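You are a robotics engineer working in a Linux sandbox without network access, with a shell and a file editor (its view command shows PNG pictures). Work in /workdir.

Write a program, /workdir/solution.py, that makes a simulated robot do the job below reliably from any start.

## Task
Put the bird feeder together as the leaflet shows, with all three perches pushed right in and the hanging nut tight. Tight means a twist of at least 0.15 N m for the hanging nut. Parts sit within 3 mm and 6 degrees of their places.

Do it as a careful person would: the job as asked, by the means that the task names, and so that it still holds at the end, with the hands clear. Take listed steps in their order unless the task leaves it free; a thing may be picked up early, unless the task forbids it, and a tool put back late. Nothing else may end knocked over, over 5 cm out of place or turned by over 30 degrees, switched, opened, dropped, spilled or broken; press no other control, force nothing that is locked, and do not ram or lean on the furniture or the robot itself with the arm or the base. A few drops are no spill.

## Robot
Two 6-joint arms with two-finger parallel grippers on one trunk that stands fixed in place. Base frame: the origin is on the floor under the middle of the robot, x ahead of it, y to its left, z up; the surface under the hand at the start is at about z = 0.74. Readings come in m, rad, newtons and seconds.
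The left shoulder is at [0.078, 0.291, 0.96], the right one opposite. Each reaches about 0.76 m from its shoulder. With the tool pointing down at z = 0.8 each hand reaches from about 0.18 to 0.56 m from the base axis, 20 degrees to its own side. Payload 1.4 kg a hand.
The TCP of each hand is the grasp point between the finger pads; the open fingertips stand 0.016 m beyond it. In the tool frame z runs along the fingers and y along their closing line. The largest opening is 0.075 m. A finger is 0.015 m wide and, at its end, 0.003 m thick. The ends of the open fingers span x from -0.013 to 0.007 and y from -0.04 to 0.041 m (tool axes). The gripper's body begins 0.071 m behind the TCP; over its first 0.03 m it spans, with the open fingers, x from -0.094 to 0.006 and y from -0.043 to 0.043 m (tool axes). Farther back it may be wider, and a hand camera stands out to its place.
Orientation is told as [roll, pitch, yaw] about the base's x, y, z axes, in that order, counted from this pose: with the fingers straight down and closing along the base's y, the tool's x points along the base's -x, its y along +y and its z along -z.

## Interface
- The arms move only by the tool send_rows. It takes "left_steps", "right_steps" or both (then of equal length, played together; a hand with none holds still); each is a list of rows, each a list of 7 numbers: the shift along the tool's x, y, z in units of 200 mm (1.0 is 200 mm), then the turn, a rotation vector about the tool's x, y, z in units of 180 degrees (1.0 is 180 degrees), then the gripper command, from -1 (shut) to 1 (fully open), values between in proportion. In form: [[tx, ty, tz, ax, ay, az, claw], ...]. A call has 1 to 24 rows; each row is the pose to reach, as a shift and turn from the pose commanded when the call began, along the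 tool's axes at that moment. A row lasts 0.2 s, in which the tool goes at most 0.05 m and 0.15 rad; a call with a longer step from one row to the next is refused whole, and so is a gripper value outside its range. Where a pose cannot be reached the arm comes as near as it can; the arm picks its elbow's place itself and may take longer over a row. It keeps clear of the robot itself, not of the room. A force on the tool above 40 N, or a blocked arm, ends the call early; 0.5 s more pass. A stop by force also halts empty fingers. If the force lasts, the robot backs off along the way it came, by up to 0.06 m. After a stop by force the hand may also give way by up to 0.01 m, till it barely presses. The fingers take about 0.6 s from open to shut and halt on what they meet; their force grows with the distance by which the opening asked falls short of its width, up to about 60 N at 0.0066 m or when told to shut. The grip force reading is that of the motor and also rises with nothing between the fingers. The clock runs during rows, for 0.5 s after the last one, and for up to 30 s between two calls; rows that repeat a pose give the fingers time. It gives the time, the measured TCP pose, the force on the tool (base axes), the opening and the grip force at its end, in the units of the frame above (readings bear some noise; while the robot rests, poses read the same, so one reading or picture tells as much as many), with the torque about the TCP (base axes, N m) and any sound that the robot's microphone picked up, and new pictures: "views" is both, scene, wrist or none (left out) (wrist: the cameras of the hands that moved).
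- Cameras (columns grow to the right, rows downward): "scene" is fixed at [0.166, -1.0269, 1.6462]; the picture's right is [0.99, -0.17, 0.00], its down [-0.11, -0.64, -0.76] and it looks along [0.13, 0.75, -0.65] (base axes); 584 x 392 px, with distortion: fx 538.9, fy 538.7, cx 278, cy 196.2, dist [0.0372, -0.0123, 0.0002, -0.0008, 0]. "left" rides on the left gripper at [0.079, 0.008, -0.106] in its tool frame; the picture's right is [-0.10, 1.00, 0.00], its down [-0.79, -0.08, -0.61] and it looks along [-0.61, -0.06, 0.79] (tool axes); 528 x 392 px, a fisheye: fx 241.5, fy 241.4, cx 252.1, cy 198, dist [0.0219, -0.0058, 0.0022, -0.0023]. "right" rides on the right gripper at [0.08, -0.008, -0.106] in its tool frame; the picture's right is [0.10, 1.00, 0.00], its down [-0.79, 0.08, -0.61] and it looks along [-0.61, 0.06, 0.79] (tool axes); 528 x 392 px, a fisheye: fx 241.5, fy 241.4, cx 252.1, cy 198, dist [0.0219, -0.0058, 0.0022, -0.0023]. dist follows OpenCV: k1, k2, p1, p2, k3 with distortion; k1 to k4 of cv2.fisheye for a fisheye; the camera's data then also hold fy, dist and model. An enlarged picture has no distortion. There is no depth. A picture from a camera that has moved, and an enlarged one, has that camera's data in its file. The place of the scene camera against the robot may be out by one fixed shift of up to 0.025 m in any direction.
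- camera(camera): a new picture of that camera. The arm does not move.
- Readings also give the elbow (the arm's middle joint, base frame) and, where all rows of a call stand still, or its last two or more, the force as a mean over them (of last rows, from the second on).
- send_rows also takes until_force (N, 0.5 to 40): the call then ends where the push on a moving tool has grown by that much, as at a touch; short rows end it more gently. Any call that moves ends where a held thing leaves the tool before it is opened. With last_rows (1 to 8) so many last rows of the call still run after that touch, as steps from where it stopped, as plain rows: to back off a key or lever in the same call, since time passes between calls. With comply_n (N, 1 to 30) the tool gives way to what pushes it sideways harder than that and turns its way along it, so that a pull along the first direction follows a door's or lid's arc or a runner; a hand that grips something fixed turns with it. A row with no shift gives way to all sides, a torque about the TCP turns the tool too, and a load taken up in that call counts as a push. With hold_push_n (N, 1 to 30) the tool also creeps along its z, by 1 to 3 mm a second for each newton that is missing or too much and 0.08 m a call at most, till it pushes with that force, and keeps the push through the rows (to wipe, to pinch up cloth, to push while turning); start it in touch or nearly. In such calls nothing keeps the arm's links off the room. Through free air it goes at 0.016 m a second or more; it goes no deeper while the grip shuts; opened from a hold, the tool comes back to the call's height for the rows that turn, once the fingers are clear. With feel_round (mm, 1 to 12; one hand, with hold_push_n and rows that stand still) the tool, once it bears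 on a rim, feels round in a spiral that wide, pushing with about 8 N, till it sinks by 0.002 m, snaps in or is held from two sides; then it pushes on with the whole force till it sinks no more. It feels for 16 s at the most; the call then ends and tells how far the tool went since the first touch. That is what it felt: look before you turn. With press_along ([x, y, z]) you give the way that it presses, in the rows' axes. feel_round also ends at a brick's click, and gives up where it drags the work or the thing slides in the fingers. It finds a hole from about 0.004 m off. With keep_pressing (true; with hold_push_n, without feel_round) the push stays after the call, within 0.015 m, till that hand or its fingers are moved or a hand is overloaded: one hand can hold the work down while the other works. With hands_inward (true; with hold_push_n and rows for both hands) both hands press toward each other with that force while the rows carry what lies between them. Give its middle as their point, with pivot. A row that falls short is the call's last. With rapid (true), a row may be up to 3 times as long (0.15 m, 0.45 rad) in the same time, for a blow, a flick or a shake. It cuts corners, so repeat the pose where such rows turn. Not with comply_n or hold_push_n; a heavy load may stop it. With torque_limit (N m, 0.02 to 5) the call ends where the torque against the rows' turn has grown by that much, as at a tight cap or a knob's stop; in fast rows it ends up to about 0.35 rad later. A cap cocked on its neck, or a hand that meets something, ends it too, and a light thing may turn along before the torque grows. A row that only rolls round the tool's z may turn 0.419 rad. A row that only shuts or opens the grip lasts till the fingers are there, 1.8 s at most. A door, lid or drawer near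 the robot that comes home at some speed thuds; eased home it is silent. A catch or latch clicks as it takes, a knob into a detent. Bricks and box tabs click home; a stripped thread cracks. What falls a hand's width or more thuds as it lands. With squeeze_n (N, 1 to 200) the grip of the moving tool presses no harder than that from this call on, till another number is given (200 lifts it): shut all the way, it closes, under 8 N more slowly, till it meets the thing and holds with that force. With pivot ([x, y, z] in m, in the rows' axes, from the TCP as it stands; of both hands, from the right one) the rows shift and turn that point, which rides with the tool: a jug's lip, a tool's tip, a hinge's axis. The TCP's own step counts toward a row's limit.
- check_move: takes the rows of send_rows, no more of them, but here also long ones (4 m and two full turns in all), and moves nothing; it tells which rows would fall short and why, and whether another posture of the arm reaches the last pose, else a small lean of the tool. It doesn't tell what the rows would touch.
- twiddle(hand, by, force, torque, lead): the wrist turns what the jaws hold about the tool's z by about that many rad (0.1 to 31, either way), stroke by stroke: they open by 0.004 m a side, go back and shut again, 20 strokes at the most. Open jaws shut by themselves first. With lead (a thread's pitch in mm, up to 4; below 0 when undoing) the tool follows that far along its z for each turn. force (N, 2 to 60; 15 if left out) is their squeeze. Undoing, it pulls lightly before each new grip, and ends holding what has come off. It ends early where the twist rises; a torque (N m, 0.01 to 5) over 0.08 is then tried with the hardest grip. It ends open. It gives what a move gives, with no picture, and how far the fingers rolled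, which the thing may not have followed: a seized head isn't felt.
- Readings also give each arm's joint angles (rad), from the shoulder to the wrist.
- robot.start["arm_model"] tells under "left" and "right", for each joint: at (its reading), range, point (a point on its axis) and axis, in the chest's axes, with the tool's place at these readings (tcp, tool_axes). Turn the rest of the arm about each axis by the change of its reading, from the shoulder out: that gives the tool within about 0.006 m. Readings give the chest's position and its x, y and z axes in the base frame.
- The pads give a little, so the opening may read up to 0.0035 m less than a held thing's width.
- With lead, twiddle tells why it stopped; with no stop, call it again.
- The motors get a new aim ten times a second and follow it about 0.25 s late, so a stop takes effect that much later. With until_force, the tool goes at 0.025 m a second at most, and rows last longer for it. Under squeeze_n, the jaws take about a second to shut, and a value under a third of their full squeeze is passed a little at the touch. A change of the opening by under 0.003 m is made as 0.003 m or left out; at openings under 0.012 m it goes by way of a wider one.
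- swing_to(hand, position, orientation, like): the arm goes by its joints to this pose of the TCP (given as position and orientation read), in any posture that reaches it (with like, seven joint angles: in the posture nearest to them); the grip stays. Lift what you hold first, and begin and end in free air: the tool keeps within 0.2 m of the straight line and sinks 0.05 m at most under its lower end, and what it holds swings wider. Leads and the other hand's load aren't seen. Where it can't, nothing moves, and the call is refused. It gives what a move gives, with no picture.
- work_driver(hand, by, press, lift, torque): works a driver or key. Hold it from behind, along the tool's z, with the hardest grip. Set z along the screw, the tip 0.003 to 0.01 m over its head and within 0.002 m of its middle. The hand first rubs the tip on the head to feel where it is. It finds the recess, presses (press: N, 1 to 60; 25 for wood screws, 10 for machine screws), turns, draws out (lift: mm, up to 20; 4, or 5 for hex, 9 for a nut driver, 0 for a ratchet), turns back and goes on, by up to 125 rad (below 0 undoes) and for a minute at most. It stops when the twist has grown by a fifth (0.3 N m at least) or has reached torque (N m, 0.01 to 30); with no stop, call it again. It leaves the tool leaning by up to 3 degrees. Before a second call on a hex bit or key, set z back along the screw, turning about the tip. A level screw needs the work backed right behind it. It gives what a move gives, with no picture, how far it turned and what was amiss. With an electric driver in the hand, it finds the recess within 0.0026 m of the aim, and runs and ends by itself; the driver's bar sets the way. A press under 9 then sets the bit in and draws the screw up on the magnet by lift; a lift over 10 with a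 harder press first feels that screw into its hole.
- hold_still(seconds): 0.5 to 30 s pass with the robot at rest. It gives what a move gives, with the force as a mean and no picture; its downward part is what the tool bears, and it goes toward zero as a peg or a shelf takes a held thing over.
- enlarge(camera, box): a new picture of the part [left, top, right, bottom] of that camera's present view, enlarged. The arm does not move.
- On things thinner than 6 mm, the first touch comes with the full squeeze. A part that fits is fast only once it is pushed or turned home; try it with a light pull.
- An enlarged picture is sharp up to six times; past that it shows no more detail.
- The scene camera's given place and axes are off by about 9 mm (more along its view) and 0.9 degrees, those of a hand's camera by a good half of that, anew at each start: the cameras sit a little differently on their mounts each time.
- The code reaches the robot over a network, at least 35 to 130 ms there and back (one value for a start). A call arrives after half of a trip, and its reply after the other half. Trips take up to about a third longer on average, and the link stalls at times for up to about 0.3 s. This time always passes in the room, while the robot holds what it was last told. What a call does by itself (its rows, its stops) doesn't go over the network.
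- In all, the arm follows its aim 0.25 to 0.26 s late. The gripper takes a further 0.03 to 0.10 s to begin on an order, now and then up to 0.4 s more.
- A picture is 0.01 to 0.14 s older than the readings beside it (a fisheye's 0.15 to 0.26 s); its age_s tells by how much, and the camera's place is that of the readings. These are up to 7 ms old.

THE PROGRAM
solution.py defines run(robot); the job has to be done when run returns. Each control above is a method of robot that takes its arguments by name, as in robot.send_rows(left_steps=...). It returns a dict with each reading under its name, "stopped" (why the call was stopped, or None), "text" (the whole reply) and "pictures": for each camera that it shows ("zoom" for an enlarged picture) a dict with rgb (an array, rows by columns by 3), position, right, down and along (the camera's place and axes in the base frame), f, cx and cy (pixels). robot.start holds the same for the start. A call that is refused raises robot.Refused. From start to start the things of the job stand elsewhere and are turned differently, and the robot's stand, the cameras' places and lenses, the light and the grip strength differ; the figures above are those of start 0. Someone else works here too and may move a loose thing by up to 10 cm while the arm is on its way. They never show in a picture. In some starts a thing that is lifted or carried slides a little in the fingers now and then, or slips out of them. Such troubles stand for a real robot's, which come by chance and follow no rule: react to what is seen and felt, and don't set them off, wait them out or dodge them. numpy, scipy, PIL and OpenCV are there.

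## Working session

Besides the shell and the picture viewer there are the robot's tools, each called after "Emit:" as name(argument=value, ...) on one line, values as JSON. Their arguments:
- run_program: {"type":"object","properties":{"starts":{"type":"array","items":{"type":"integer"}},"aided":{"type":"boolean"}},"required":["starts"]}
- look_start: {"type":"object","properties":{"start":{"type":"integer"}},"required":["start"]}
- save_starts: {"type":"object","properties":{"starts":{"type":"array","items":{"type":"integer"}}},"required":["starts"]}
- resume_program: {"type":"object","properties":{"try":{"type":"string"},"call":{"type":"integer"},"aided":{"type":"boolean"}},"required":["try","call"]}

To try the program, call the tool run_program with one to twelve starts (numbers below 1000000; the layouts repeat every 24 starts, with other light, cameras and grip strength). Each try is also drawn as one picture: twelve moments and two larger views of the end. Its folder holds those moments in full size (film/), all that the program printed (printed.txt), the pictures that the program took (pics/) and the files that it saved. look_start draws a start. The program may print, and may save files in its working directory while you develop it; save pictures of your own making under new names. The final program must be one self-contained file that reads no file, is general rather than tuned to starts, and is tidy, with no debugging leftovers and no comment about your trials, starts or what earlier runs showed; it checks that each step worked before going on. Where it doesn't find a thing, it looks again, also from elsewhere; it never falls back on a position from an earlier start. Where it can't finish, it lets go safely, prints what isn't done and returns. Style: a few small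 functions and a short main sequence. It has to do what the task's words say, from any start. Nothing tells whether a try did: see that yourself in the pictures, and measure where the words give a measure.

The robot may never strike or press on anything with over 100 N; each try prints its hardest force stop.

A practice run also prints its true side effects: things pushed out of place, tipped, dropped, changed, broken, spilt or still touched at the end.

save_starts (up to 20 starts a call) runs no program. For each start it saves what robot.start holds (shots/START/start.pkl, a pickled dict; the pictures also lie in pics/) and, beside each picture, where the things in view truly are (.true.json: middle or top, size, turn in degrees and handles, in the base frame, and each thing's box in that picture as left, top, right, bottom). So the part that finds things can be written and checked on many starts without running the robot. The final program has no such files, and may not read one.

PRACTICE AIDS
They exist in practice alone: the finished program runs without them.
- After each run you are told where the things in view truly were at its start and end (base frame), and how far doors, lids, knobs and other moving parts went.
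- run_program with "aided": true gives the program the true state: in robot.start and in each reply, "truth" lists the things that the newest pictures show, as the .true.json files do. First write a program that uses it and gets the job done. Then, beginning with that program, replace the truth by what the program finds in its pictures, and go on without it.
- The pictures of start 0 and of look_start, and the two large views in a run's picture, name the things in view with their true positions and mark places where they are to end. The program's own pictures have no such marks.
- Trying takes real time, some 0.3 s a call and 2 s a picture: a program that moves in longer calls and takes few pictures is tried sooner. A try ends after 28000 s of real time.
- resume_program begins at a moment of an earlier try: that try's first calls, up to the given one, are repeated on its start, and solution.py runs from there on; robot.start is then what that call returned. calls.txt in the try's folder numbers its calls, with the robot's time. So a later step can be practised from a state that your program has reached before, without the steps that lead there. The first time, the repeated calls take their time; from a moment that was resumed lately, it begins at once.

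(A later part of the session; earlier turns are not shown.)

```bash
cd /workdir; cat src/c_vision.py | head -330
```

```text
# ---------------------------------------------------------------- seeing

class Picture:
    """A picture with its lens, and the camera's pose as the robot reads it."""

    def __init__(self, data):
        self.rgb, self.bend = data["rgb"], data["dist"] if data.get("model") == "fisheye" else None
        self.focal, self.centre = array([data["f"], data.get("fy", data["f"])]), array([data["cx"], data["cy"]]) - 0.5
        self.size = array(self.rgb.shape[1::-1])
        axes = Rotation.from_matrix(array([data["right"], data["down"], data["along"]]).T)
        self.read_pose = frame(data["position"], axes.as_rotvec())

    def pixels(self, points):
        """Where points in the camera's frame show."""
        if self.bend is None:
            return points[..., :2] / np.maximum(points[..., 2:], 1e-4) * self.focal + self.centre
        angle = np.arctan2(norm(points[..., :2]), points[..., 2])[..., None]
        return unit(points[..., :2]) * angle * np.polyval([*self.bend[::-1], 1], angle ** 2) * self.focal + self.centre

    def shows(self, points):
        pixels = self.pixels(points)
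        return ((pixels > 3) & (pixels < self.size - 4)).all(-1) & (unit(points)[..., 2] > 0.45)


def sample(image, pixels):
    return cv2.remap(image, pixels.astype(np.float32), None, cv2.INTER_LINEAR, borderMode=cv2.BORDER_REPLICATE)


def features(rgb):
    """Log brightness and two log colour ratios."""
    r, g, b = cv2.split(np.log(cv2.GaussianBlur(rgb.astype(np.float32), (0, 0), 0.8) + 12))
    return np.dstack([(r + g + b) / 3, 2.5 * (g - r), r + g - 2 * b])


class Crop:
    """The surroundings of a part in a picture, as a camera turned toward the part would see them."""

    def __init__(self, picture, kind, pose, margin):
        sight = apply(pose, kind.middle)
        self.turn = Rotation.align_vectors(Z, unit(sight))[0].as_matrix()
        reach = min(kind.radius / norm(sight), 0.9)
        native = picture.focal[0] / unit(sight)[2]
        self.focal = min(native, (80 if kind.clear else 200) / reach)
        self.size, self.half = reach * self.focal, int(min((reach + margin / norm(sight)) * self.focal, 320))
        rows, columns = np.mgrid[-self.half:self.half + 1, -self.half:self.half + 1] / self.focal
        smooth = cv2.GaussianBlur(picture.rgb.astype(np.float32), (0, 0), 0.4 * native / self.focal - 0.2)
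        self.rgb = sample(smooth, picture.pixels(np.dstack([columns, rows, 1 + 0 * rows]) @ self.turn))
        self.picture, self.features = picture, features(self.rgb)

    def pixels(self, points):
        points = points @ self.turn.T
        return points[..., :2] / np.maximum(points[..., 2:], 1e-4) * self.focal + self.half

    def shows(self, points):
        return self.picture.shows(points) & (abs(self.pixels(points) - self.half) < self.half - 2).all(-1)

    def rates(self, pose, points):
        """How the pixels of a part's points move with each twist of the part."""
        points = apply(pose, points)
        rates = np.stack([self.pixels(points + axis * 1e-6) - self.pixels(points) for axis in (X, Y, Z)], -1) / 1e-6
        return np.concatenate([rates, np.cross((points - pose[:3, 3])[:, None], rates)], -1)

    def slopes(self, colour, scale):
        """Per pixel of the shrunk crop: the direction of any edge, and the way in which this colour fades."""
        small = cv2.resize(self.features, None, fx=scale, fy=scale, interpolation=cv2.INTER_AREA)
        gx, gy = (cv2.Sobel(small, -1, *order, scale=1 / 8) for order in ((1, 0), (0, 1)))
        floor = 0.01 + 0.025 * norm(colour)
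        power = (gx ** 2 + gy ** 2).sum(-1) + floor ** 2
        cx, cy = gx @ unit(colour), gy @ unit(colour)
        fade = np.sqrt(cx ** 2 + cy ** 2 + (2 * floor) ** 2)
        maps = [(gx ** 2 - gy ** 2).sum(-1) / power, 2 * (gx * gy).sum(-1) / power, -cx / fade, -cy / fade]
        return cv2.GaussianBlur(np.dstack(maps).astype(np.float32), (0, 0), 0.8)


class Edges:
    """The edges of a part that a crop should show, in the part's frame. Poses are in the camera's frame."""

    def __init__(self, crop, kind, pose, blockers, spacing):
        eye = inv(pose)[:3, 3]
        step = max(norm(eye - kind.middle) / crop.focal * spacing, 0.6 * MM)
        points, tangents, outward, sharp = map(np.concatenate, zip(*[s.edges(eye, step) for s in kind.solids]))
        open_view = kind.clear | (first_hit(kind.solids, SAME, eye, points + outward * 0.12 * MM - eye) > 0.9995)
        points, tangents, sharp = points[open_view], tangents[open_view], sharp[open_view]
        sideways = unit(np.cross(points - eye, tangents))
        free = [np.isinf(first_hit(kind.solids, SAME, eye, points + s * sideways * 0.35 * MM - eye)) for s in (1, -1)]
        side = free[0].astype(int) - free[1]
        keep = (sharp & kind.colour.any() | (side != 0)) & (points[:, 2] > kind.cut)
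        keep &= norm(np.cross(unit(points - eye), tangents)) > 0.15
        rays, whole = apply(pose, points), max(keep.sum(), 1)
        keep &= crop.shows(rays)
        for solids, at in blockers:
            keep &= first_hit(solids, at, np.zeros(3), rays) > 1
        self.crop, self.enough = crop, keep.sum() > max(15, 0.12 * whole)
        self.points, self.outline = points[keep], (side[keep] != 0) & kind.colour.any()
        self.tangents = tangents[keep] * np.where(side[keep] < 0, -1, 1)[:, None]

    def project(self, pose):
        """The edges' pixels, and their normals in the crop, outward on the outline."""
        pixels = self.crop.pixels(apply(pose, self.points))
        ahead = unit(self.crop.pixels(apply(pose, self.points + self.tangents * 1e-4)) - pixels)
        return pixels, ahead[:, ::-1] * [-1, 1]

    def template(self, pose):
        """The edges' pixels, and the weights with which a crop's slopes there add up to a score."""
        pixels, normals = self.project(pose)
        nx, ny = normals.T
        weights = np.c_[nx * nx - ny * ny, 2 * nx * ny, normals * self.outline[:, None]]
        return pixels, (weights / (len(pixels) + self.outline.sum() + 10)).astype(np.float32)

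    def match(self, pose, reach, colour):
        """The likeliest step in the crop across each edge: its pixel, the normal, and a weight."""
        pixels, normals = self.project(pose)
        offsets = np.arange(-reach - 2, reach + 2.1, 0.5)
        line = pixels[:, None] + normals[:, None] * offsets[:, None]
        profile = sum(sample(self.crop.features, line + normals[:, None, ::-1] * [k, -k]) for k in (-1.5, 0, 1.5)) / 3
        slope, offsets = (profile[:, 4:] - profile[:, :-4]) / 2, offsets[3:-3]
        fading = -slope @ unit(colour)
        tinted = np.hypot(slope[..., 0] / 2, np.where(fading > 0, fading, fading / 2)) * np.where(fading > 0, 1, 0.6)
        strength = np.where(self.outline[:, None], tinted, norm(slope))
        before, here, after = strength[:, :-2], strength[:, 1:-1], strength[:, 2:]
        score = ((here > before) & (here >= after)) * here / (here + 0.06) * np.exp(-(offsets / reach) ** 2)
        best = np.arange(len(pixels)), score.argmax(1)
        before, here, after = before[best], here[best], after[best]
        found = offsets[best[1]] + np.clip((after - before) / (4 * here - 2 * (before + after) + 1e-9), -1, 1) / 2
        faint = np.clip(0.05 * norm(colour), 0.01, 0.02)
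        return pixels + normals * found[:, None], normals, (score[best] > 0) * here ** 2 / (here ** 2 + faint ** 2)


def scan(crop, kind, poses, doubt, blockers):
    """Slides the edges of each pose over the crop; gives the index of the best, it shifted, and the doubt left."""
    rates, scale = crop.rates(poses[0], kind.middle[None])[0], min(1, 45 / crop.size)
    scatter = rates @ doubt @ rates.T + np.eye(2) * (2 / scale) ** 2
    gain = doubt @ rates.T @ inv(scatter)
    reach = int(min(3 * np.sqrt(scatter.trace()) * scale, 70))
    maps = np.pad(crop.slopes(kind.colour, scale), ((reach, reach + 1), (reach, reach + 1), (0, 0)))
    moves = np.dstack(np.meshgrid(*[np.arange(-reach, reach + 1) / scale] * 2))
    scores = np.tile(-0.004 * (moves @ inv(scatter) * moves).sum(-1), (len(poses), 1, 1))
    for pose, score in zip(poses, scores):
        for pixel, weights in zip(*Edges(crop, kind, pose, blockers, 3 / scale).template(pose)):
            u, v = ((pixel + 0.5) * scale).astype(int)
            score += maps[v:v + 2 * reach + 1, u:u + 2 * reach + 1] @ weights
    best, v, u = np.unravel_index(scores.argmax(), scores.shape)
    return best, nudge(poses[best], gain @ moves[v, u]), doubt - gain @ rates @ doubt


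def sift(crop, kind, pose, doubt, blockers):
    """Tries many poses round this one, keeps to the best of them, and narrows down."""
    dice = np.random.default_rng(0)
    for size in (40, 70, 120):
        scale = min(1, size / crop.size)
        maps, edges = crop.slopes(kind.colour, scale), Edges(crop, kind, pose, blockers, 3 / scale)
        for _ in range(3 * edges.enough):
            twists = dice.multivariate_normal(np.zeros(6), doubt, 250, check_valid="ignore", method="eigh")
            pixels = crop.pixels(apply(nudge(pose, twists), edges.points))
            scores = (sample(maps, (pixels + 0.5) * scale - 0.5) * edges.template(pose)[1]).sum((1, 2))
            elite = twists[np.argsort(-scores)[:20]]
            pose, doubt = nudge(pose, elite.mean(0)), np.cov(elite.T) + 0.2 * doubt
    return pose


def fit(crop, kind, pose, prior, doubt, blockers):
    """Pulls a pose onto the crop's edges; gives it, the information gained, and the share of edges that agree."""
    trust = inv(doubt)
    for reach in (5, 4, 3, 2):
        edges = Edges(crop, kind, pose, blockers, 5)
        if not edges.enough:
            return pose, 0 * trust, 0.0
        found, normals, weights = edges.match(pose, reach, kind.colour)
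        for width in np.maximum(reach * array([0.4, 0.25, 0.2, 0.2]), 0.5):
            misses = ((crop.pixels(apply(pose, edges.points)) - found) * normals).sum(1)
            rates = (crop.rates(pose, edges.points) * normals[..., None]).sum(1)
            pull = rates.T * 0.1 * weights / (width ** 2 + misses ** 2)
            pose = nudge(pose, -solve(pull @ rates + trust, pull @ misses + trust @ twist_between(prior, pose)))
    return pose, pull @ rates, np.average((abs(misses) < 1.2) * weights, weights=0.3 + edges.outline)


GRID = np.dstack(np.meshgrid(np.arange(0.16, 0.78, 0.0025), np.arange(-0.6, 0.6, 0.0025), indexing="ij"))


def from_above(picture, camera, height, blockers):
    """The colour at each place of the grid at this height, the board's grey taken off; 9 where it doesn't show."""
    points = apply(inv(camera), np.dstack([GRID, np.full(GRID.shape[:2], BOARD + height)]))
    coarse = points[1::3, 1::3]
    hidden = np.any([first_hit(*blocker, np.zeros(3), coarse.reshape(-1, 3)) < 2 for blocker in blockers], 0)
    hidden = cv2.dilate(hidden.reshape(coarse.shape[:2]).astype(np.uint8), np.ones((2, 2)))
    shown = picture.shows(points) & (cv2.resize(hidden, GRID.shape[1::-1]) == 0)
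    colour = sample(features(picture.rgb), picture.pixels(points))[..., 1:]
    greyish = shown & (norm(colour) < 0.35) & (abs(GRID - (0.42, 0)) < (0.16, 0.4)).all(-1)
    return np.where(shown[..., None], colour - (np.median(colour[greyish], 0) if greyish.any() else 0), 9)


def colour_spots(colour, kind):
    """For each place of the grid, how much it looks like this part with grey board round it."""
    tint, strength = kind.colour[1:], norm(kind.colour[1:])
    share = colour @ tint / strength ** 2
    astray = colour @ (tint[::-1] * [1, -1]) / strength / (0.04 + 0.08 * strength)
    alike = np.exp(-(np.log(np.maximum(share, 1e-3)) / 0.5) ** 2 / 2 - astray ** 2 / 2).astype(np.float32)
    grey = ((norm(colour) < min(0.25, 0.6 * strength)) + 0.5 * (colour[..., 0] == 9)).astype(np.float32)
    inner = min(kind.bulk[0][1], 0.045) / 0.0025
    outer = (kind.bulk[0][1] if kind is DISH else kind.radius) / 0.0025 + 3
    distance = np.hypot(*np.mgrid[-40:41, -40:41])
    ring = ((distance > outer) & (distance < outer + 4)).astype(np.float32)
    length = 2.5 if kind is PERCH else 1
    body = cv2.GaussianBlur(alike, (0, 0), 0.6 * inner * length)
    return body * length ** 0.7 * cv2.filter2D(grey, -1, ring / ring.sum()) ** (1 if kind is DISH else 2)
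```

```bash
cd /workdir; cat src/d_arm.py | head -300
```

```text
# ---------------------------------------------------------------- moving

ARMS_APART = 0.035                                 # the robot itself keeps its arms about this far from each other
JOINT_CHOICES = np.arange(1, 64)[:, None] >> np.arange(6) & 1
STIFFNESS = array([80, 80, 80, 10, 10, 10])        # of the joints, in N m per rad


class Arm(Hand):
    """Drives one arm. `aim` is where its motors are told to be; they stick within `friction` of it."""

    def __init__(self, bench, side):
        super().__init__(bench.belief, bench.robot.start, side)
        self.bench, self.claw, self.torque = bench, 1.0, np.zeros(3)
        self.read(tool_pose(bench.robot.start, side))
        self.aim, self.friction = self.joints, array([3, 8, 5.5, 6, 6.5, 6]) / 1000

    @property
    def other(self):
        return next(arm for arm in self.bench.arms if arm is not self)

    @property
    def held(self):
        return [part for part in self.bench.parts if part.known and part.rides_on(self)]

    def send(self, aims, loaded, **options):
        """Plays joint aims as rows, and tells whether a limit ended them. Only a load keeps a long lead."""
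        steps = twist_between(SAME, inv(self.linkage.forward(self.aim)) @ self.linkage.forward(array(aims)))
        rows = np.c_[steps[:, :3] / 0.2, steps[:, 3:] / pi, np.full(len(steps), self.claw)].tolist()
        try:
            reply = self.bench.robot.send_rows(**{self.side + "_steps": rows}, **options)
        except self.bench.robot.Refused as why:
            raise Trouble("a move was refused: %s" % why)
        self.read(tool_pose(reply, self.side))
        self.gap, self.torque = reply[self.side + "_finger_gap"], array(reply[self.side + "_wrist_torque"])
        lead = (aims[-1] - self.joints) * (not reply["stopped"])
        self.aim = self.joints + (lead if loaded else np.clip(lead, -self.friction, self.friction))
        if "meet the other arm" in reply["text"]:
            raise Trouble("the arms are in each other's way")
        if reply["stopped"] and not options.keys() & {"torque_limit", "until_force"}:
            raise Trouble("the %s arm was stopped: %s" % (self.side, reply["stopped"]))
        return bool(reply["stopped"])

    def strain(self, joints, force):
        """How far ahead each joint has to be aimed for the fingertips to push with this force."""
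        return self.linkage.screws(joints, 0.01 * Z)[:, :3] @ force / STIFFNESS

    def follow(self, path, pace=1.0, push=np.zeros(3), **options):
        """Follows a dense path of joint angles at a share of the top speed, aiming ahead by each joint's friction.
        Tells whether a limit on force or torque ended it."""
        if not np.isfinite(path).all():
            raise Trouble("the %s arm cannot reach" % self.side)
        steps = twist_between(*(self.linkage.forward(p) for p in (path[:-1], path[1:])))
        effort = np.max([norm(steps[:, :3]) / 0.04, norm(steps[:, 3:]) / 0.12, abs(np.diff(path, axis=0)).max(1) / 0.17], 0)
        clock = np.r_[0, np.cumsum(effort / pace + 1e-9)]
        count = int(clock[-1]) + 1
        ticks = np.r_[0.4, np.arange(1, count), count - 0.4, count] if count > 1 else np.ones(1)
        marks = np.stack([np.interp(np.r_[0, ticks] / count * clock[-1], clock, joint) for joint in path.T], 1)
        lead, aims = self.aim - self.joints, []
        for before, joints in zip(marks, marks[1:]):
            lead = np.where(abs(joints - before) > 0.0007, np.sign(joints - before) * self.friction, lead)
            aims.append(joints + lead + self.strain(joints, push))
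        aims += aims[-1:] * (3 if count > 3 else 1)
        return any(self.send(aims[first:first + 22], push.any() or first + 22 < len(aims), **options)
                   for first in range(0, len(aims), 22))

    def line(self, goal):
        """The joint angles along the straight way to this pose."""
        path = self.joints_for(nudge(self.pose, np.linspace(0, 1, 25)[:, None] * twist_between(self.pose, goal)))
        return np.vstack([self.joints, path[1:]])

    def glide(self, goal, pace=0.4):
        self.follow(self.line(goal), pace)

    def press(self, force):
        self.send([self.aim + share * self.strain(self.joints, force) for share in (0.3, 0.6, 1, 1)], True)

    def settle(self, goal, within=MM, point=np.zeros(3), axis=Z):
        """Glides to a pose, and trims until this point of the tool is close to its place, above all across the axis.
        As each joint that moves lands a little off, it moves only those that are worth it."""
        weights = np.diag([1, 1, 1, 0.04, 0.04, 0.04]) - np.pad(0.55 * np.outer(axis, axis), (0, 3))
        stuck = 0
        for attempt in range(8):
            miss = weights @ twist_between(self.pose @ frame(point), goal @ frame(point))
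            if norm(miss) < within * (1 + 0.06 * attempt) or stuck == 2:
                return
            rates = weights @ self.linkage.screws(self.joints, point).T * JOINT_CHOICES[:, None]
            turns = np.linalg.pinv(rates) @ miss
            costs = norm((rates @ turns[..., None])[..., 0] - miss) ** 2 + (rates ** 2).sum((1, 2)) * 0.003 ** 2
            start, lead = self.joints, self.aim - self.joints
            path = self.line(goal) if norm(miss) > 4 * MM else array([start, start + turns[costs.argmin()]])
            self.follow(path, 0.4)
            left = weights @ twist_between(self.pose @ frame(point), goal @ frame(point))
            stuck = (stuck + 1) * (left @ miss > 0.7 * miss @ miss)
            way = np.sign(path[-1] - start) * (abs(path[-1] - start) > 0.0007)
            short = np.clip((path[-1] - self.joints) * way, -0.01, 0.01) * (way * lead < 0)
            self.friction = np.clip(self.friction + 0.1 * short, 0.001, 0.016)

    def grip(self, gap, squeeze=30):
        """Opens the fingers to this gap, or shuts them with this force."""
        self.claw = float(np.clip(2 * gap / OPEN - 1, -1, 1))
        self.send([self.aim] * (3 if gap else 6), True, squeeze_n=squeeze)

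    def balls(self, joints, gaps):
        """Spheres round hand and arm, some room to spare included: their centres for each posture, and radii."""
        links = frame(self.values[:3]) @ self.linkage.links(joints + self.bias(joints))
        finger = np.vstack([FINGER_BALLS + [0, gap / 2, 0, 0] for gap in gaps])
        hand = np.vstack([finger, finger * [1, -1, 1, 1], PALM_BALLS + [0, 0, 0, 0.002]])
        points, outward = self.linkage.points, self.linkage.axes[4]
        centres = [apply(links[:, 5] @ self.linkage.tool, hand[:, :3]),
                   apply(links[:, 3], array([self.linkage.wrist + 0.068 * outward, points[3] + 0.045 * outward])),
                   apply(links[:, 2], np.linspace(points[2], points[3], 5)),
                   apply(links[:, 1], np.linspace(points[1], points[2], 4)[1:3])]
        return np.concatenate(centres, 1), np.r_[hand[:, 3], np.full(9, 0.052)]

    def clearance(self, joints, gaps=None, part=None):
        """For each posture, the least room round this arm with what it holds, or with these gaps at this part."""
        centres, radii = self.balls(joints, gaps or [self.gap])
        if self.held and part is None:
            skin = apply(inv(self.pose), np.vstack([apply(held.pose, held.kind.skin) for held in self.held]))
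            centres = np.concatenate([centres, apply(self.pose_at(joints), skin)], 1)
            radii = np.r_[radii, np.zeros(len(skin))]
        room = np.minimum(self.bench.distance(centres, self.held + [part]), self.other.distance(centres) - ARMS_APART)
        return (room - radii).min(1)

    def distance(self, points):
        """How far points are from this arm."""
        centres, radii = self.balls(self.joints[None], [self.gap])
        return (cdist(centres[0], points.reshape(-1, 3)) - radii[:, None]).min(0).reshape(points.shape[:-1])

    def leeway(self, joints):
        """How far each posture is from the joints' limits and from a stretched elbow."""
        low, high = self.linkage.limits.T
        return np.nan_to_num(np.minimum(np.minimum(joints - low, high - joints).min(-1), 0.43 * joints[..., 2] ** 2), nan=-1)

    def way_out(self, poses):
        """The freest short path away from one of these poses: up, back along the fingers, or toward the shoulder."""
        paths = []
        for pose in poses:
            back, home = -pose[:3, 2], unit((self.linkage.points[0] - pose[:3, 3]) * [1, 1, 0])
            paths += [self.joints_for(shift(unit(way), np.linspace(0, 0.045, 16)) @ pose)
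                      for way in (Z, back, Z + back, 3 * Z + home, Z + home)]
        paths = [path for path in paths if self.leeway(path).min() > 0]
        if not paths:
            raise Trouble("the %s arm has no way out" % self.side)
        return max(paths, key=lambda path: np.minimum(self.clearance(path[::3]), 0.004).sum()
                   + 0.02 * min(self.leeway(path).min(), 0.1))

    def withdraw(self):
        self.follow(self.way_out([self.pose]), 0.4)

    def rate(self, poses, gaps, part):
        """Marks from 0 to 1 for each row of stations: 0 if one is out of reach or touches something."""
        joints = self.joints_for(poses.reshape(-1, 4, 4)).reshape(poses.shape[:-2] + (6,))
        marks = np.clip((self.leeway(joints).min(-1) - 0.04) / 0.3, 0, 1) ** 0.5
        marks *= abs(np.diff(np.nan_to_num(joints), axis=-2)).max((-1, -2), initial=0) < 1
        for station in range(poses.shape[-3])[::-1]:
            alive = marks > 0
            if alive.any():
                room = self.clearance(joints[alive, station], gaps, part)
                marks[alive] *= np.clip((room - 0.002) / 0.01, 0, 1) ** 0.4
        return marks

    def levelled(self, joints, ups, heights=None):
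        """These postures with the tool leant so that these directions in it point up, and at these heights."""
        poses = self.pose_at(joints)
        poses[:, :3, :3] = rot(np.cross((poses[:, :3, :3] @ ups[..., None])[..., 0], Z)) @ poses[:, :3, :3]
        if heights is not None:
            poses[:, 2, 3] = heights
        return self.joints_for(poses)

    def route(self, goal, room, scatter):
        """A dense path to these joint angles that keeps this room, or as much as its ends allow; or None.
        What is held stays level if it is to end so."""
        ends, dice = array([self.joints, goal]), np.random.default_rng(0)
        tips, tight = self.pose_at(ends), self.clearance(ends) - 0.002
        level = self.held and norm(tips[0, 2, :3] - tips[1, 2, :3]) < 0.2

        def is_free(path):
            away = cdist(self.pose_at(path)[:, :3, 3], tips[:, :3, 3])
            return self.clearance(path) >= np.minimum((tight + 0.15 * away).min(1), room)

        def between(a, b):
            path = np.linspace(a, b, int(abs(a - b).max() / 0.025) + 2)
            rows = np.linspace(*self.pose_at(array([a, b]))[:, 2], len(path))
            return self.levelled(path, unit(rows[:, :3]), rows[:, 3]) if level else path

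        def is_open(a, b):
            path = between(a, b)
            return self.leeway(path).min() > min(self.leeway(ends).min() - 0.01, 0.02) and is_free(path).all()

        if is_open(*ends):
            return between(*ends)
        mixed = ends[0] + dice.uniform(0, 1, (600, 6)) * (ends[1] - ends[0]) + dice.normal(0, scatter, (600, 6))
        for _ in range(2 * bool(level)):
            mixed = self.levelled(mixed[self.leeway(mixed) > 0], tips[0, 2, :3])
        nodes = np.vstack([self.joints_for(chain(shift(Z, 0.015 * np.arange(1, 9) ** 1.33), tips)), mixed])
        nodes = nodes[self.leeway(nodes) > 0.04]
        nodes = np.vstack([ends, nodes[is_free(nodes)][:90]])
        cost, proven = cdist(nodes, nodes) + 0.2, set()
        for _ in range(400):
            before, way = dijkstra(cost, indices=0, return_predecessors=True)[1], [1]
            while before[way[0]] >= 0:
                way.insert(0, before[way[0]])
            if len(way) == 1:
                break
            for a, b in set(zip(way, way[1:])) - proven:
                if not is_open(nodes[a], nodes[b]):
                    cost[a, b] = cost[b, a] = 0
                    break
                proven.add((a, b))
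            else:
                return np.vstack([between(nodes[a], nodes[b]) for a, b in zip(way, way[1:])])
        return None

    def travel(self, goal):
        """Goes to a pose through free air."""
        if not self.try_travel(goal):
            raise Trouble("no free way for the %s arm" % self.side)

    def try_travel(self, goal):
        joints = self.joints_for(goal)
        for room, scatter in ((0.02, 0.3), (0.015, 0.6), (0.01, 0.2)) * int(self.leeway(joints) > 0):
            path = self.route(joints, room, scatter)
            if path is not None:
                self.follow(path, 0.7 if self.held else 1)
                return True
        return False


class Bench:
    """The robot, its arms, the parts, and the room round them."""
    PLATFORM = array([(-0.2, -0.44, 0.80), (0.168, 0.44, 0.862)])
    SIDES = 0.56

    def __init__(self, robot):
        self.robot, self.belief = robot, Belief()
        self.parts = [Part(self.belief, kind) for kind in (DISH, ROOF, COLLAR, CONE, TUBE, PERCH, PERCH, PERCH, NUT)]
        self.dish, self.roof, self.collar, self.cone, self.tube, *self.perches, self.nut = self.parts
        self.rod = Part(self.belief, ROD, self.dish, shift(Z, ROD_TOP))
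        self.arms = self.left, self.right = Arm(self, "left"), Arm(self, "right")
        self.cradles = [Part(self.belief, CRADLES) for _ in self.perches]
        self.board = array([(0.17, -0.5), (0.7, 0.5)])
        self.floor = BOARD + 0.09                  # until the parts are found, the arms stay above them
        self.good = 0.15                           # a plan with this mark is not worth moving things for

    def distance(self, points, ignored=(), room=True):
        """How far points are from the parts and cradles, and from the board, platform, leaflet and side tables.
        Long distances come out too short."""
        cylinders = [(part.pose @ pose, *sizes) for part in self.parts + self.cradles
                     if part.known and part not in ignored for pose, *sizes in part.kind.bulk]
        shape, points = points.shape[:-1], points.reshape(-1, 3)
        x, y, z = points.T
        least = np.full(len(points), np.inf)
        if room:
            far_edge = self.board[1, 0] if self.floor == BOARD else 0.5
            leaflet = np.maximum(0.9 * (far_edge + 0.015 - x) + 0.43 * (z - BOARD), z - 1.01)
            platform = norm(points - np.clip(points, *self.PLATFORM))
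            sides = np.maximum(self.SIDES - abs(y), z - 0.98)
            least = np.min([z - self.floor + 0.0015, leaflet, platform, sides], 0)
        for pose, radius, low, high in cylinders:
            away = cdist(apply(pose, Z[None] * (low + high) / 2), points)[0] - np.hypot(radius, (high - low) / 2)
            near = np.flatnonzero(away < np.minimum(least, 0.075))
            u, v, w = apply(inv(pose), points[near]).T
            out, beyond = np.hypot(u, v) - radius, np.maximum(low - w, w - high)
            away[near] = np.where((out > 0) & (beyond > 0), np.hypot(out, beyond), np.maximum(out, beyond))
            least = np.minimum(least, away)
        return least.reshape(shape)
```

```bash
cd /workdir; cat src/e_look.py | head -300
```

```text
# ---------------------------------------------------------------- finding the parts

AGREE = 0.55


def margin(arm, part):
    """How far from its believed place a part may show to this camera."""
    jacobian = part.seen_from(arm.camera)[:3]
    return 0.006 + 2.5 * np.sqrt(np.linalg.eigvalsh(jacobian @ arm.belief.cov @ jacobian.T).max())


def photograph(arm, part=None):
    """A picture from the hand's camera, enlarged on where the part may be; None if that is out of view."""
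    if part is None:
        data = arm.bench.robot.camera(camera=arm.side)["pictures"][arm.side]
    else:
        points = apply(inv(arm.camera.pose) @ part.pose, part.kind.skin)
        usable = arm.lens.shows(points) & (unit(points)[:, 2] > 0.55)
        if usable.mean() < 0.4:
            return None
        pixels = arm.lens.pixels(points[usable])
        border = (margin(arm, part) / norm(points[usable]) * arm.lens.focal[0])[:, None]
        low, high = (pixels - border).min(0), (pixels + border).max(0)
        half = np.clip((high - low).max() / 2, 44, 150)
        middle = np.clip((low + high) / 2, half, arm.lens.size - half - 1)
        corners = np.r_[middle - half, middle + half].astype(int).tolist()
        data = arm.bench.robot.enlarge(camera=arm.side, box=corners)["pictures"]["zoom"]
    picture = Picture(data)
    arm.read(picture.read_pose @ inv(arm.mount))
    return picture


def blockers(arm, part=None):
    """The solids that may hide the part from this camera, with their poses in the camera's frame."""
    found = [solid for hand in arm.bench.arms if part is not hand.tips for solid in hand.solids()]
    found.append(([Hull(box(*arm.bench.PLATFORM.T / MM))], SAME))
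    eye = arm.camera.pose[:3, 3]
    for other in arm.bench.parts:
        if other.known and other is not (part.parent if part is arm.bench.rod else part) and not other.kind.clear:
            if part is None or norm(np.cross(other.middle - eye, unit(part.middle - eye))) < (
                    other.kind.radius + 1.5 * part.kind.radius):
                found.append((other.kind.solids, other.pose))
    return [(solids, inv(arm.camera.pose) @ pose) for solids, pose in found]


def measure(arm, part, picture, yaws=(0,)):
    """Finds the part in the picture near where it is believed, at one of these turns, and updates the belief.
    Tells whether it is there, or gives None if too little of it can show."""
    camera, kind, hiding = arm.camera.pose, part.kind, blockers(arm, part)
    crop = Crop(picture, kind, inv(camera) @ part.pose, margin(arm, part))

    def expected():
        rows, sight = both(camera).T @ part.seen_from(arm.camera), apply(inv(camera), part.middle)
        to_origin = lever((inv(camera) @ part.pose)[:3, 3] - sight)
        noise = to_origin @ np.diag(np.repeat([0.12 * MM, 0.15 * MM / kind.radius], 3) ** 2) @ to_origin.T
        noise[:3, :3] += np.outer(sight, sight) * 0.004 ** 2
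        return rows, rows @ arm.belief.cov @ rows.T + noise

    if len(yaws) > 1:
        turns = frame(part.middle, np.multiply.outer(yaws, Z)) @ frame(-part.middle) @ part.pose
        part.local = turns[scan(crop, kind, inv(camera) @ turns, expected()[1], hiding)[0]]
    prior, (jacobian, doubt) = inv(camera) @ part.pose, expected()
    _, pose, left_open = scan(crop, kind, prior[None], doubt, hiding)
    pose, information, agreement = fit(crop, kind, sift(crop, kind, pose, left_open, hiding), prior, doubt, hiding)
    twist = twist_between(prior, pose)
    if not information.any():
        return None
    seen = agreement > AGREE and twist @ solve(doubt, twist) < 40
    if seen:
        arm.belief.update(jacobian, doubt, twist, information)
    return bool(seen)


def look(arm, part):
    """Measures a part in a new picture; if it isn't as believed, allows that it was pushed or has slid."""
    picture = photograph(arm, part)
    seen = picture and measure(arm, part, picture)
    if seen is False and part in arm.bench.parts:
        before = arm.belief.cov.copy()
        part.loosen(spread(4, 4, 4, 6, 6, 6) if part.parent else spread(6, 6, 0, 0, 0, 8 * bool(part.kind.period)))
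        seen = measure(arm, part, photograph(arm, part) or picture)
        if not seen:
            arm.belief.cov = before
    return seen


def search(arm, wanted, picture):
    """Looks over the board from where the hand is for those of these parts whose place isn't known."""
    bench = arm.bench
    for part in wanted:
        if part.known:
            continue
        kind, yaw = part.kind, spot_of(part.pose, part.kind)[2]
        height = 0.015 if kind is DISH else apply(kind.rest, kind.middle)[2]
        spots = colour_spots(from_above(picture, arm.camera.pose, height, blockers(arm)), kind)
        places = np.dstack([GRID, np.full(spots.shape, BOARD + 0.015)])
        spots[bench.distance(places, [rider for rider in bench.parts if rider.rides_on(part)], False) < 0.006] = 0
        spots[(abs(GRID - bench.board.mean(0)) > np.ptp(bench.board, axis=0) / 2 + 0.03).any(-1)] = 0
        for _ in range(2):
            if spots.max() < 0.12:
                break
            place = GRID.reshape(-1, 2)[spots.argmax()]
            spots[norm(GRID - place) < max(0.03, 0.7 * kind.radius)] = 0
            part.rest(*place, yaw, 4 + 0.12 * kind.radius / MM)
            aim_along(arm, part)
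            close = photograph(arm, part)
            part.known = bool(close) and measure(arm, part, close, np.arange(0, kind.period + 1e-3, 10 * DEG) - kind.period / 2)
            if part.known:
                break


def aim_along(arm, part):
    """Notes that a part's place was read off this camera's picture, so that it shares the camera's errors."""
    change = np.eye(len(arm.belief.cov))
    carried = (lever(part.pose[:3, 3] - arm.camera.pose[:3, 3]) @ arm.camera.jacobian())[:3]
    sight = part.pose[:3, 3] - arm.camera.pose[:3, 3]
    change[part.errors][:2] += (carried - np.outer(sight / sight[2], carried[2]))[:2]
    arm.belief.cov = change @ arm.belief.cov @ change.T


def hand_poses(at, yaws, tilts, rolls=0.0):
    """Poses of the tool at a point; with a positive tilt the camera rises over that point."""
    return chain(frame(at), spin(Z, yaws), FINGERS_DOWN, spin(Y, tilts), spin(X, rolls))


def lookouts(arm):
    side = 1 if arm.side == "left" else -1
    return [hand_poses((x, side * y, z), side * yaw, tilt)[0] for x, y, z, yaw, tilt in (
        (0.38, 0.22, 1.04, -0.4, -0.35), (0.3, 0.33, 1.0, 0, -0.05), (0.45, 0.33, 1.0, 0, -0.3),
        (0.3, 0.12, 1.0, -0.5, -0.05))]


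def park(*arms):
    """Takes arms to their side, as far as the way is free; twice, as one may first be in the other's way."""
    for arm in arms * len(arms):
        home = lookouts(arm)[1]
        if abs(arm.joints - arm.joints_for(home)).max() > 0.15:
            arm.try_travel(home)


def watch(arm, point, prefer, distances=(0.19, 0.25, 0.32)):
    """Brings the camera to see a point past the fingers, from the free place that gets the best mark for its joint
    angles, the way to the camera and its distance. Tells whether there was such a place."""
    if any(part.kind is ROOF for part in arm.held):
        sights = unit(array([(-0.04, 0, 1)]))
    else:
        sights = unit(array([(-0.25, 0, 1), (-0.7, 0.65, 0.75), (-0.7, -0.65, 0.75)]))[:3 if arm.gap < 0.02 else 1]
    aimed = frame(-arm.mount[:3, 3] - np.multiply.outer(distances, sights))
    poses = chain(hand_poses(point, angles(18), np.arange(-1.3, 0.61, 0.19), np.arange(-0.9, 1, 0.3)), aimed)
    joints, eyes = arm.joints_for(poses), (poses @ arm.mount)[:, :3, 3] - point
    marks = np.where(arm.leeway(joints) > 0.06, prefer(np.nan_to_num(joints), unit(eyes), norm(eyes)), -99)
    ranked = np.argsort(-marks)[:min((marks > -99).sum(), 1500)]
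    sight_lines = point + eyes[ranked, None] * np.linspace(0.2, 0.9, 8)[:, None]
    room = arm.bench.distance(sight_lines, arm.held + arm.other.held, arm.bench.floor == BOARD)
    open_view = (np.minimum(room, arm.other.distance(sight_lines)) / norm(sight_lines - point)).min(1, initial=0.25)
    marks = marks[ranked] + 5 * open_view
    ranked = ranked[np.argsort(-marks)[:(open_view > 0).sum()]]
    for batch in np.array_split(ranked, 10):
        free = batch[arm.clearance(joints[batch]) > 0.022] if len(batch) else []
        if len(free) and arm.try_travel(poses[free[0]]):
            return True
    return False


def watch_across(arm, point, axis, steep):
    """Brings the camera to see a point from close by, across this axis, and about this steeply from above."""
    return watch(arm, point, lambda joints, ways, distances: -abs(ways @ axis) - 0.5 * abs(ways[:, 2] - steep)
                 - 4 * distances - 0.05 * norm(joints - arm.joints))


def watch_near(arm, point, pose):
    """Brings the camera to see a point from a posture close to that for this pose, so that their errors are alike."""
    near = arm.joints_for(pose)
    return watch(arm, point, lambda joints, ways, distances: -norm(joints - near) - 2 * distances)


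def calibrate(arm):
    """Looks at the dish from postures far apart, which shows the errors of the arm's joints and camera."""
    dish, visited = arm.bench.dish, [arm.joints]

    def novelty(joints, ways, distances):
        return cdist(joints, visited).min(1) - 0.25 * norm(joints - arm.joints) - 9 * (ways[:, 2] < 0.6)

    for distance in (0.33, 0.33, 0.3, 0.3, 0.27, 0.27):
        if watch(arm, dish.pose[:3, 3] + 0.02 * Z, novelty, [distance]):
            visited.append(arm.joints)
            look(arm, dish)


def outline_board(bench, greys):
    """Puts the board where these maps from above are grey, with other colours round it."""
    size = (BOARD_SIZE / 0.0025).astype(int)
    kernel = np.pad(np.ones(size), 12, constant_values=-2)
    score = cv2.filter2D(np.sign(np.sum(greys, 0)).astype(np.float32), -1, kernel, borderType=cv2.BORDER_CONSTANT)
    bench.board = GRID.reshape(-1, 2)[score.argmax()] + np.outer((-0.5, 0.5), BOARD_SIZE)


def sweep(bench, wanted):
    """Searches for these parts from one lookout after another; tells whether all were found."""
    for arm, pose in [(arm, pose) for arm in bench.arms for pose in lookouts(arm)]:
        if not all(part.known for part in wanted):
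            park(arm.other)
            arm.try_travel(pose)
            search(arm, wanted, photograph(arm))
    return all(part.known for part in wanted)


def find(bench, wanted):
    if not sweep(bench, wanted):
        raise Trouble("cannot find the " + next(part.kind.name for part in wanted if not part.known))


def take_stock(bench):
    """Looks whether the loose parts are still where they were, and finds those that aren't."""
    for part in bench.parts:
        if part.known and part.parent is None:
            arm = min(bench.arms, key=lambda arm: norm(arm.pose[:3, 3] - part.middle))
            part.known = look(arm, part) is not False or bool(look(arm.other, part))
    find(bench, bench.parts)


def survey(bench):
    """Learns the errors of both arms, and finds the board and all parts."""
    for arm in bench.arms:
        for pose in lookouts(arm)[1::-1]:
            arm.travel(pose)
            if look(arm, arm.tips):
                break
        arm.grip(0)
    find(bench, [bench.dish])
    greys = []
    for arm in bench.arms:
        park(arm.other)
        calibrate(arm)
        for pose in lookouts(arm)[:2]:
            arm.travel(pose)
            colour = from_above(photograph(arm), arm.camera.pose, 0, blockers(arm))
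            greys.append(np.where(norm(colour) < 0.25, 1.5, -1.0 * (colour[..., 0] < 9)))
    outline_board(bench, greys)
    bench.floor = BOARD
    find(bench, bench.parts)
    bench.perches.sort(key=lambda perch: norm(perch.middle - bench.dish.middle))
    for perch, cradles in zip(bench.perches, bench.cradles):
        cradles.place(perch, SAME, spread(0.1, 0.1, 0.1, 0.1, 0.1, 0.1))
        cradles.attach(None)
        cradles.known = True
```

```bash
cd /workdir; cat src/f_handle.py | head -300
```

```text
# ---------------------------------------------------------------- handling

ROUND = spin(Z, angles(18))


class Grip:
    """Ways to hold a part: poses of the tool in its frame, turns that leave it the same, width, squeeze,
    how much wider the fingers open, and poses that are second best."""

    def __init__(self, poses, turns, width, squeeze, slack=22, makeshift=()):
        self.poses, self.worth = array([*poses, *makeshift]), np.repeat([1, 0.4], [len(poses), len(makeshift)])
        self.turns, self.width, self.squeeze = turns, width * MM, squeeze
        self.gap = min((width + slack) * MM, OPEN)

    def holds(self, arm):
        return arm.claw == -1 and abs(arm.gap - self.width + 0.001) < 0.004


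def tip_grips(heights, tilts, yaws=0.0, across=SAME):
    """Poses of the tool that hold with the ends of the fingers at these heights of a part's axis."""
    return chain(shift(Z, array(heights) * MM), across, hand_poses(0 * Z, yaws, array(tilts) * DEG), shift(Z, -0.01))


GRIPS = {
    DISH: Grip(tip_grips((160, 177), (-30, -15, 0), angles(18)), SAME[None], 6, 60),
    CONE: Grip(np.vstack([tip_grips(9.5, (12, 16, 20)), tip_grips(11, (-10, -25))]), ROUND, 38, 35),
    COLLAR: Grip(tip_grips(46, (-30, 12, 16, 20), angles(18)[:6]), THIRDS, 56, 40),
    PERCH: Grip(tip_grips(49.5, (-25, -15, -5, 5, 12), pi, inv(LYING)), spin(Z, angles(36)), 12, 60, 8,
                tip_grips(49.5, (-10, 0), (0, pi), inv(LYING)) @ shift(Z, -0.004)),
    TUBE: Grip(tip_grips((55, 70), (-55, -40, -25, -10)), ROUND, 54.6, 20),
    ROOF: Grip(tip_grips(26, (-45, -30, -15, 0, 12)), ROUND, 25.2, 45),
    NUT: Grip(tip_grips(6, (-130, -110, -95, -80, -70, 70, 90, 110, 130)), ROUND, 26, 45, 18),
}


def rate_ways(arm, part, way, holds, grip=None):
    """The marks for bringing a part along a way, for each turn and hold."""
    grip = grip or GRIPS[part.kind]
    return arm.rate(way @ (grip.turns[:, None] @ holds)[:, :, None], [grip.gap, grip.width], part)


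def approach(tools, length):
    """These poses of the tool, drawn back as steeply as the pads allow."""
    across = tools[..., :3, 1]
    return frame(unit(Z - across * across[..., 2:]) * length) @ tools


def rate_grasps(arm, part, holds):
    """The marks for taking a part where it is, for each turn and hold."""
    grip = GRIPS[part.kind]
    tools = part.pose @ grip.turns[:, None] @ holds
    return arm.rate(np.stack([approach(tools, 0.045), tools], 2), [grip.gap, grip.width], part)


def from_over(pose):
    return shift(Z, array([0.045, 0])) @ pose


def best(plans):
    """A plan is a tuple with its mark first."""
    return max(plans, key=lambda plan: plan[0])


def plan_carry(bench, part, way, detour=0.0):
    """The mark, arm and hold for picking a part up and bringing it along a way. A hold that can only be taken
    after the part has been moved counts with the share `detour`."""
    plans, holds = [], GRIPS[part.kind].poses
    ends = [rate_ways(arm, part, way, holds).max(0) * GRIPS[part.kind].worth for arm in bench.arms]
    for arm, marks in zip(bench.arms, array(ends)):
        if marks.any():
            marks[marks > 0] *= rate_grasps(arm, part, holds[marks > 0]).max(0)
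        plans.append((marks.max(), arm, holds[marks.argmax()]))
    if detour * np.max(ends) > best(plans)[0]:
        lifted = max(rate_grasps(arm, part, holds).max() for arm in bench.arms)
        plans.append((detour * np.max(ends) * lifted ** 0.3, None, None))
    return best(plans)


def open_for(arm, part, joints):
    """Opens the fingers round a part, a little wider than they need if there is room in this posture."""
    gaps = np.minimum(GRIPS[part.kind].gap + array([0, 0.005, 0.01]), OPEN)
    arm.grip(max(gaps, key=lambda gap: gap + min(3 * (arm.clearance(joints[None], [gap], part)[0] - 0.002), 0)))


def grasp(arm, part, hold):
    """Shuts the hand on a part."""
    grip, marks = GRIPS[part.kind], rate_grasps(arm, part, hold[None])
    if not marks.any():
        raise Trouble("the %s arm cannot reach the %s" % (arm.side, part.kind.name))
    hold = grip.turns[marks.argmax()] @ hold
    open_for(arm, part, arm.joints_for(part.pose @ hold))
    arm.travel(approach(part.pose @ hold, 0.045))
    for length in (0.02, 0):
        if not look(arm, part):
            raise Trouble("cannot see the " + part.kind.name)
        arm.settle(approach(part.pose @ hold, length), 1.3 * MM + 0.1 * length)
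    arm.grip(0, grip.squeeze)
    if not grip.holds(arm):
        raise Trouble("missed the " + part.kind.name)
    part.picked_at = part.pose
    part.place(arm, inv(hold), spread(0.1, 0.4, 0.1, 1, 0.1, 1))
    allow_slide(part, 2)


def allow_slide(part, size):
    """Allows that a held part has slid by some millimetres, and as many degrees, between the pads."""
    part.loosen(spread(*size * array([1, 0.1, 1, 0.3, 1.3, 0.3])), shift(Z, 0.01))


def pick(arm, part, hold, lift=0.045):
    grasp(arm, part, hold)
    arm.settle(shift(Z, lift) @ arm.pose, 3 * MM)
    if not look(arm, part):
        raise Trouble("lost the " + part.kind.name)


class Track:
    """A straight way of a held part along the z of a frame fixed on another part; stations are heights on it."""

    def __init__(self, arm, part, base, frames, stations):
        self.arm, self.part, self.base, grip = arm, part, base, GRIPS[part.kind]
        ways = base.pose @ chain(frames, grip.turns)[:, None] @ shift(Z, array(stations))
        marks = arm.rate(ways @ inv(part.local), [grip.gap, grip.width], part)
        if marks.max() == 0:
            raise Trouble("the %s arm cannot bring the %s there" % (arm.side, part.kind.name))
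        self.frame = chain(frames, grip.turns)[marks.argmax()]

    def tool(self, height):
        return self.base.pose @ self.frame @ shift(Z, height) @ inv(self.part.local)

    @property
    def height(self):
        return (inv(self.base.pose @ self.frame) @ self.part.pose)[2, 3]

    def settle(self, height, within):
        self.arm.settle(self.tool(height), within, self.part.local[:3, 3], self.part.pose[:3, 2])

    def sink(self, stop):
        """Goes down in short steps as long as the part follows; tells whether it got there."""
        for height in np.r_[np.arange(self.height - 0.006, stop, -0.006), stop - 0.002, stop - 0.003]:
            self.arm.glide(self.tool(height), 0.25)
            if self.height < stop + 0.001 or self.height > height + 0.0045:
                break
        return self.height < stop + 0.002


def let_go(arm, part, parent):
    part.attach(parent)
    open_for(arm, part, arm.joints)
    arm.withdraw()


def look_over(arm, parts):
    """Looks at parts that stand together, from half above; tells whether the first was seen."""
    watch(arm, parts[0].middle * [1, 1, 0] + Z * (BOARD + 0.04), lambda joints, ways, distances:
          -3 * abs(ways[:, 2] - 0.75) - 3 * abs(distances - 0.25) - 0.3 * norm(joints - arm.joints))
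    return [look(arm, part) for part in parts][0]


def set_down(arm, part, goal):
    grip = GRIPS[part.kind]
    goals = goal @ grip.turns
    goal = goals[arm.rate(from_over(goals[:, None]) @ inv(part.local), [grip.gap, grip.width], part).argmax()]
    arm.travel(shift(Z, 0.02) @ goal @ inv(part.local))
    allow_slide(part, 2)
    look(arm, part)
    arm.settle(shift(Z, 0.006) @ goal @ inv(part.local), 2 * MM)
    arm.glide(shift(Z, -0.002) @ goal @ inv(part.local), 0.15)
    let_go(arm, part, None)
    part.rest_again(5)
    if not look_over(arm, [other for other in (arm.bench.collar,) if other.parent is part] + [part]):
        raise Trouble("lost the " + part.kind.name)


def free_places(bench, part, spots):
    """The poses for those spots (x, y, yaw) at which a part, with all that rides on it, would stand free on the board."""
    load = [other for other in bench.parts if other.known and other.rides_on(part)]
    skin = apply(part.kind.rest @ inv(part.pose), np.vstack([apply(other.pose, other.kind.skin) for other in load]))
    skin = np.vstack([skin * [share, share, 1] for share in (0.3, 0.65, 1)])
    on_board = (abs(spots[:, :2] - bench.board.mean(0)) < BOARD_SIZE / 2 - 0.6 * part.kind.bulk[0][1] - 0.015).all(1)
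    poses = frame(spots[on_board] * [1, 1, 0] + Z * BOARD, spots[on_board] * Z)
    room = bench.distance(apply(poses, skin[skin[:, 2] < 0.09]), load, room=False).min(1, initial=1)
    return poses[room > 0.012] @ shift(Z, -0.008 * (part.kind is PERCH)) @ part.kind.rest


def arrange(bench, part, mark):
    """Moves a part to the place on the board that gets the best mark, unless its mark is good already."""
    here, dice, top, chosen = part.local, np.random.default_rng(0), 1.5 * mark(), None
    spots = dice.uniform([bench.board[0, 0], -0.35, -pi], [bench.board[1, 0], 0.35, pi], (900, 3))
    for _ in range(3 * int(top < 1.5 * bench.good)):
        for goal in free_places(bench, part, spots)[:120]:
            part.local = goal
            worth = mark()
            part.local = here
            if worth > top:
                ease, arm, hold = plan_carry(bench, part, from_over(goal))
                if worth * ease ** 0.3 > top:
                    top, chosen = worth * ease ** 0.3, (arm, hold, goal)
        spots = dice.normal(spot_of(chosen[2], part.kind), [0.02, 0.02, 0.25], (25, 3)) if chosen else spots[::-1]
    if chosen:
        arm, hold, goal = chosen
        pick(arm, part, hold, 0.02)
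        set_down(arm, part, goal)
        park(arm)


def prepare(bench, part, plan, outlook=lambda: 1):
    """Moves the feeder, while its rod is free, and then the part, if that makes for a better plan; gives the plan."""
    if not bench.roof.rides_on(bench.dish):
        arrange(bench, bench.dish, lambda: (ahead := outlook()) and ahead * plan(0.15)[0])
    arrange(bench, part, lambda: plan(0)[0])
    mark, *how = plan(0)
    if mark == 0 or outlook() == 0:
        raise Trouble("there is no room or reach for the " + part.kind.name)
    return how
```

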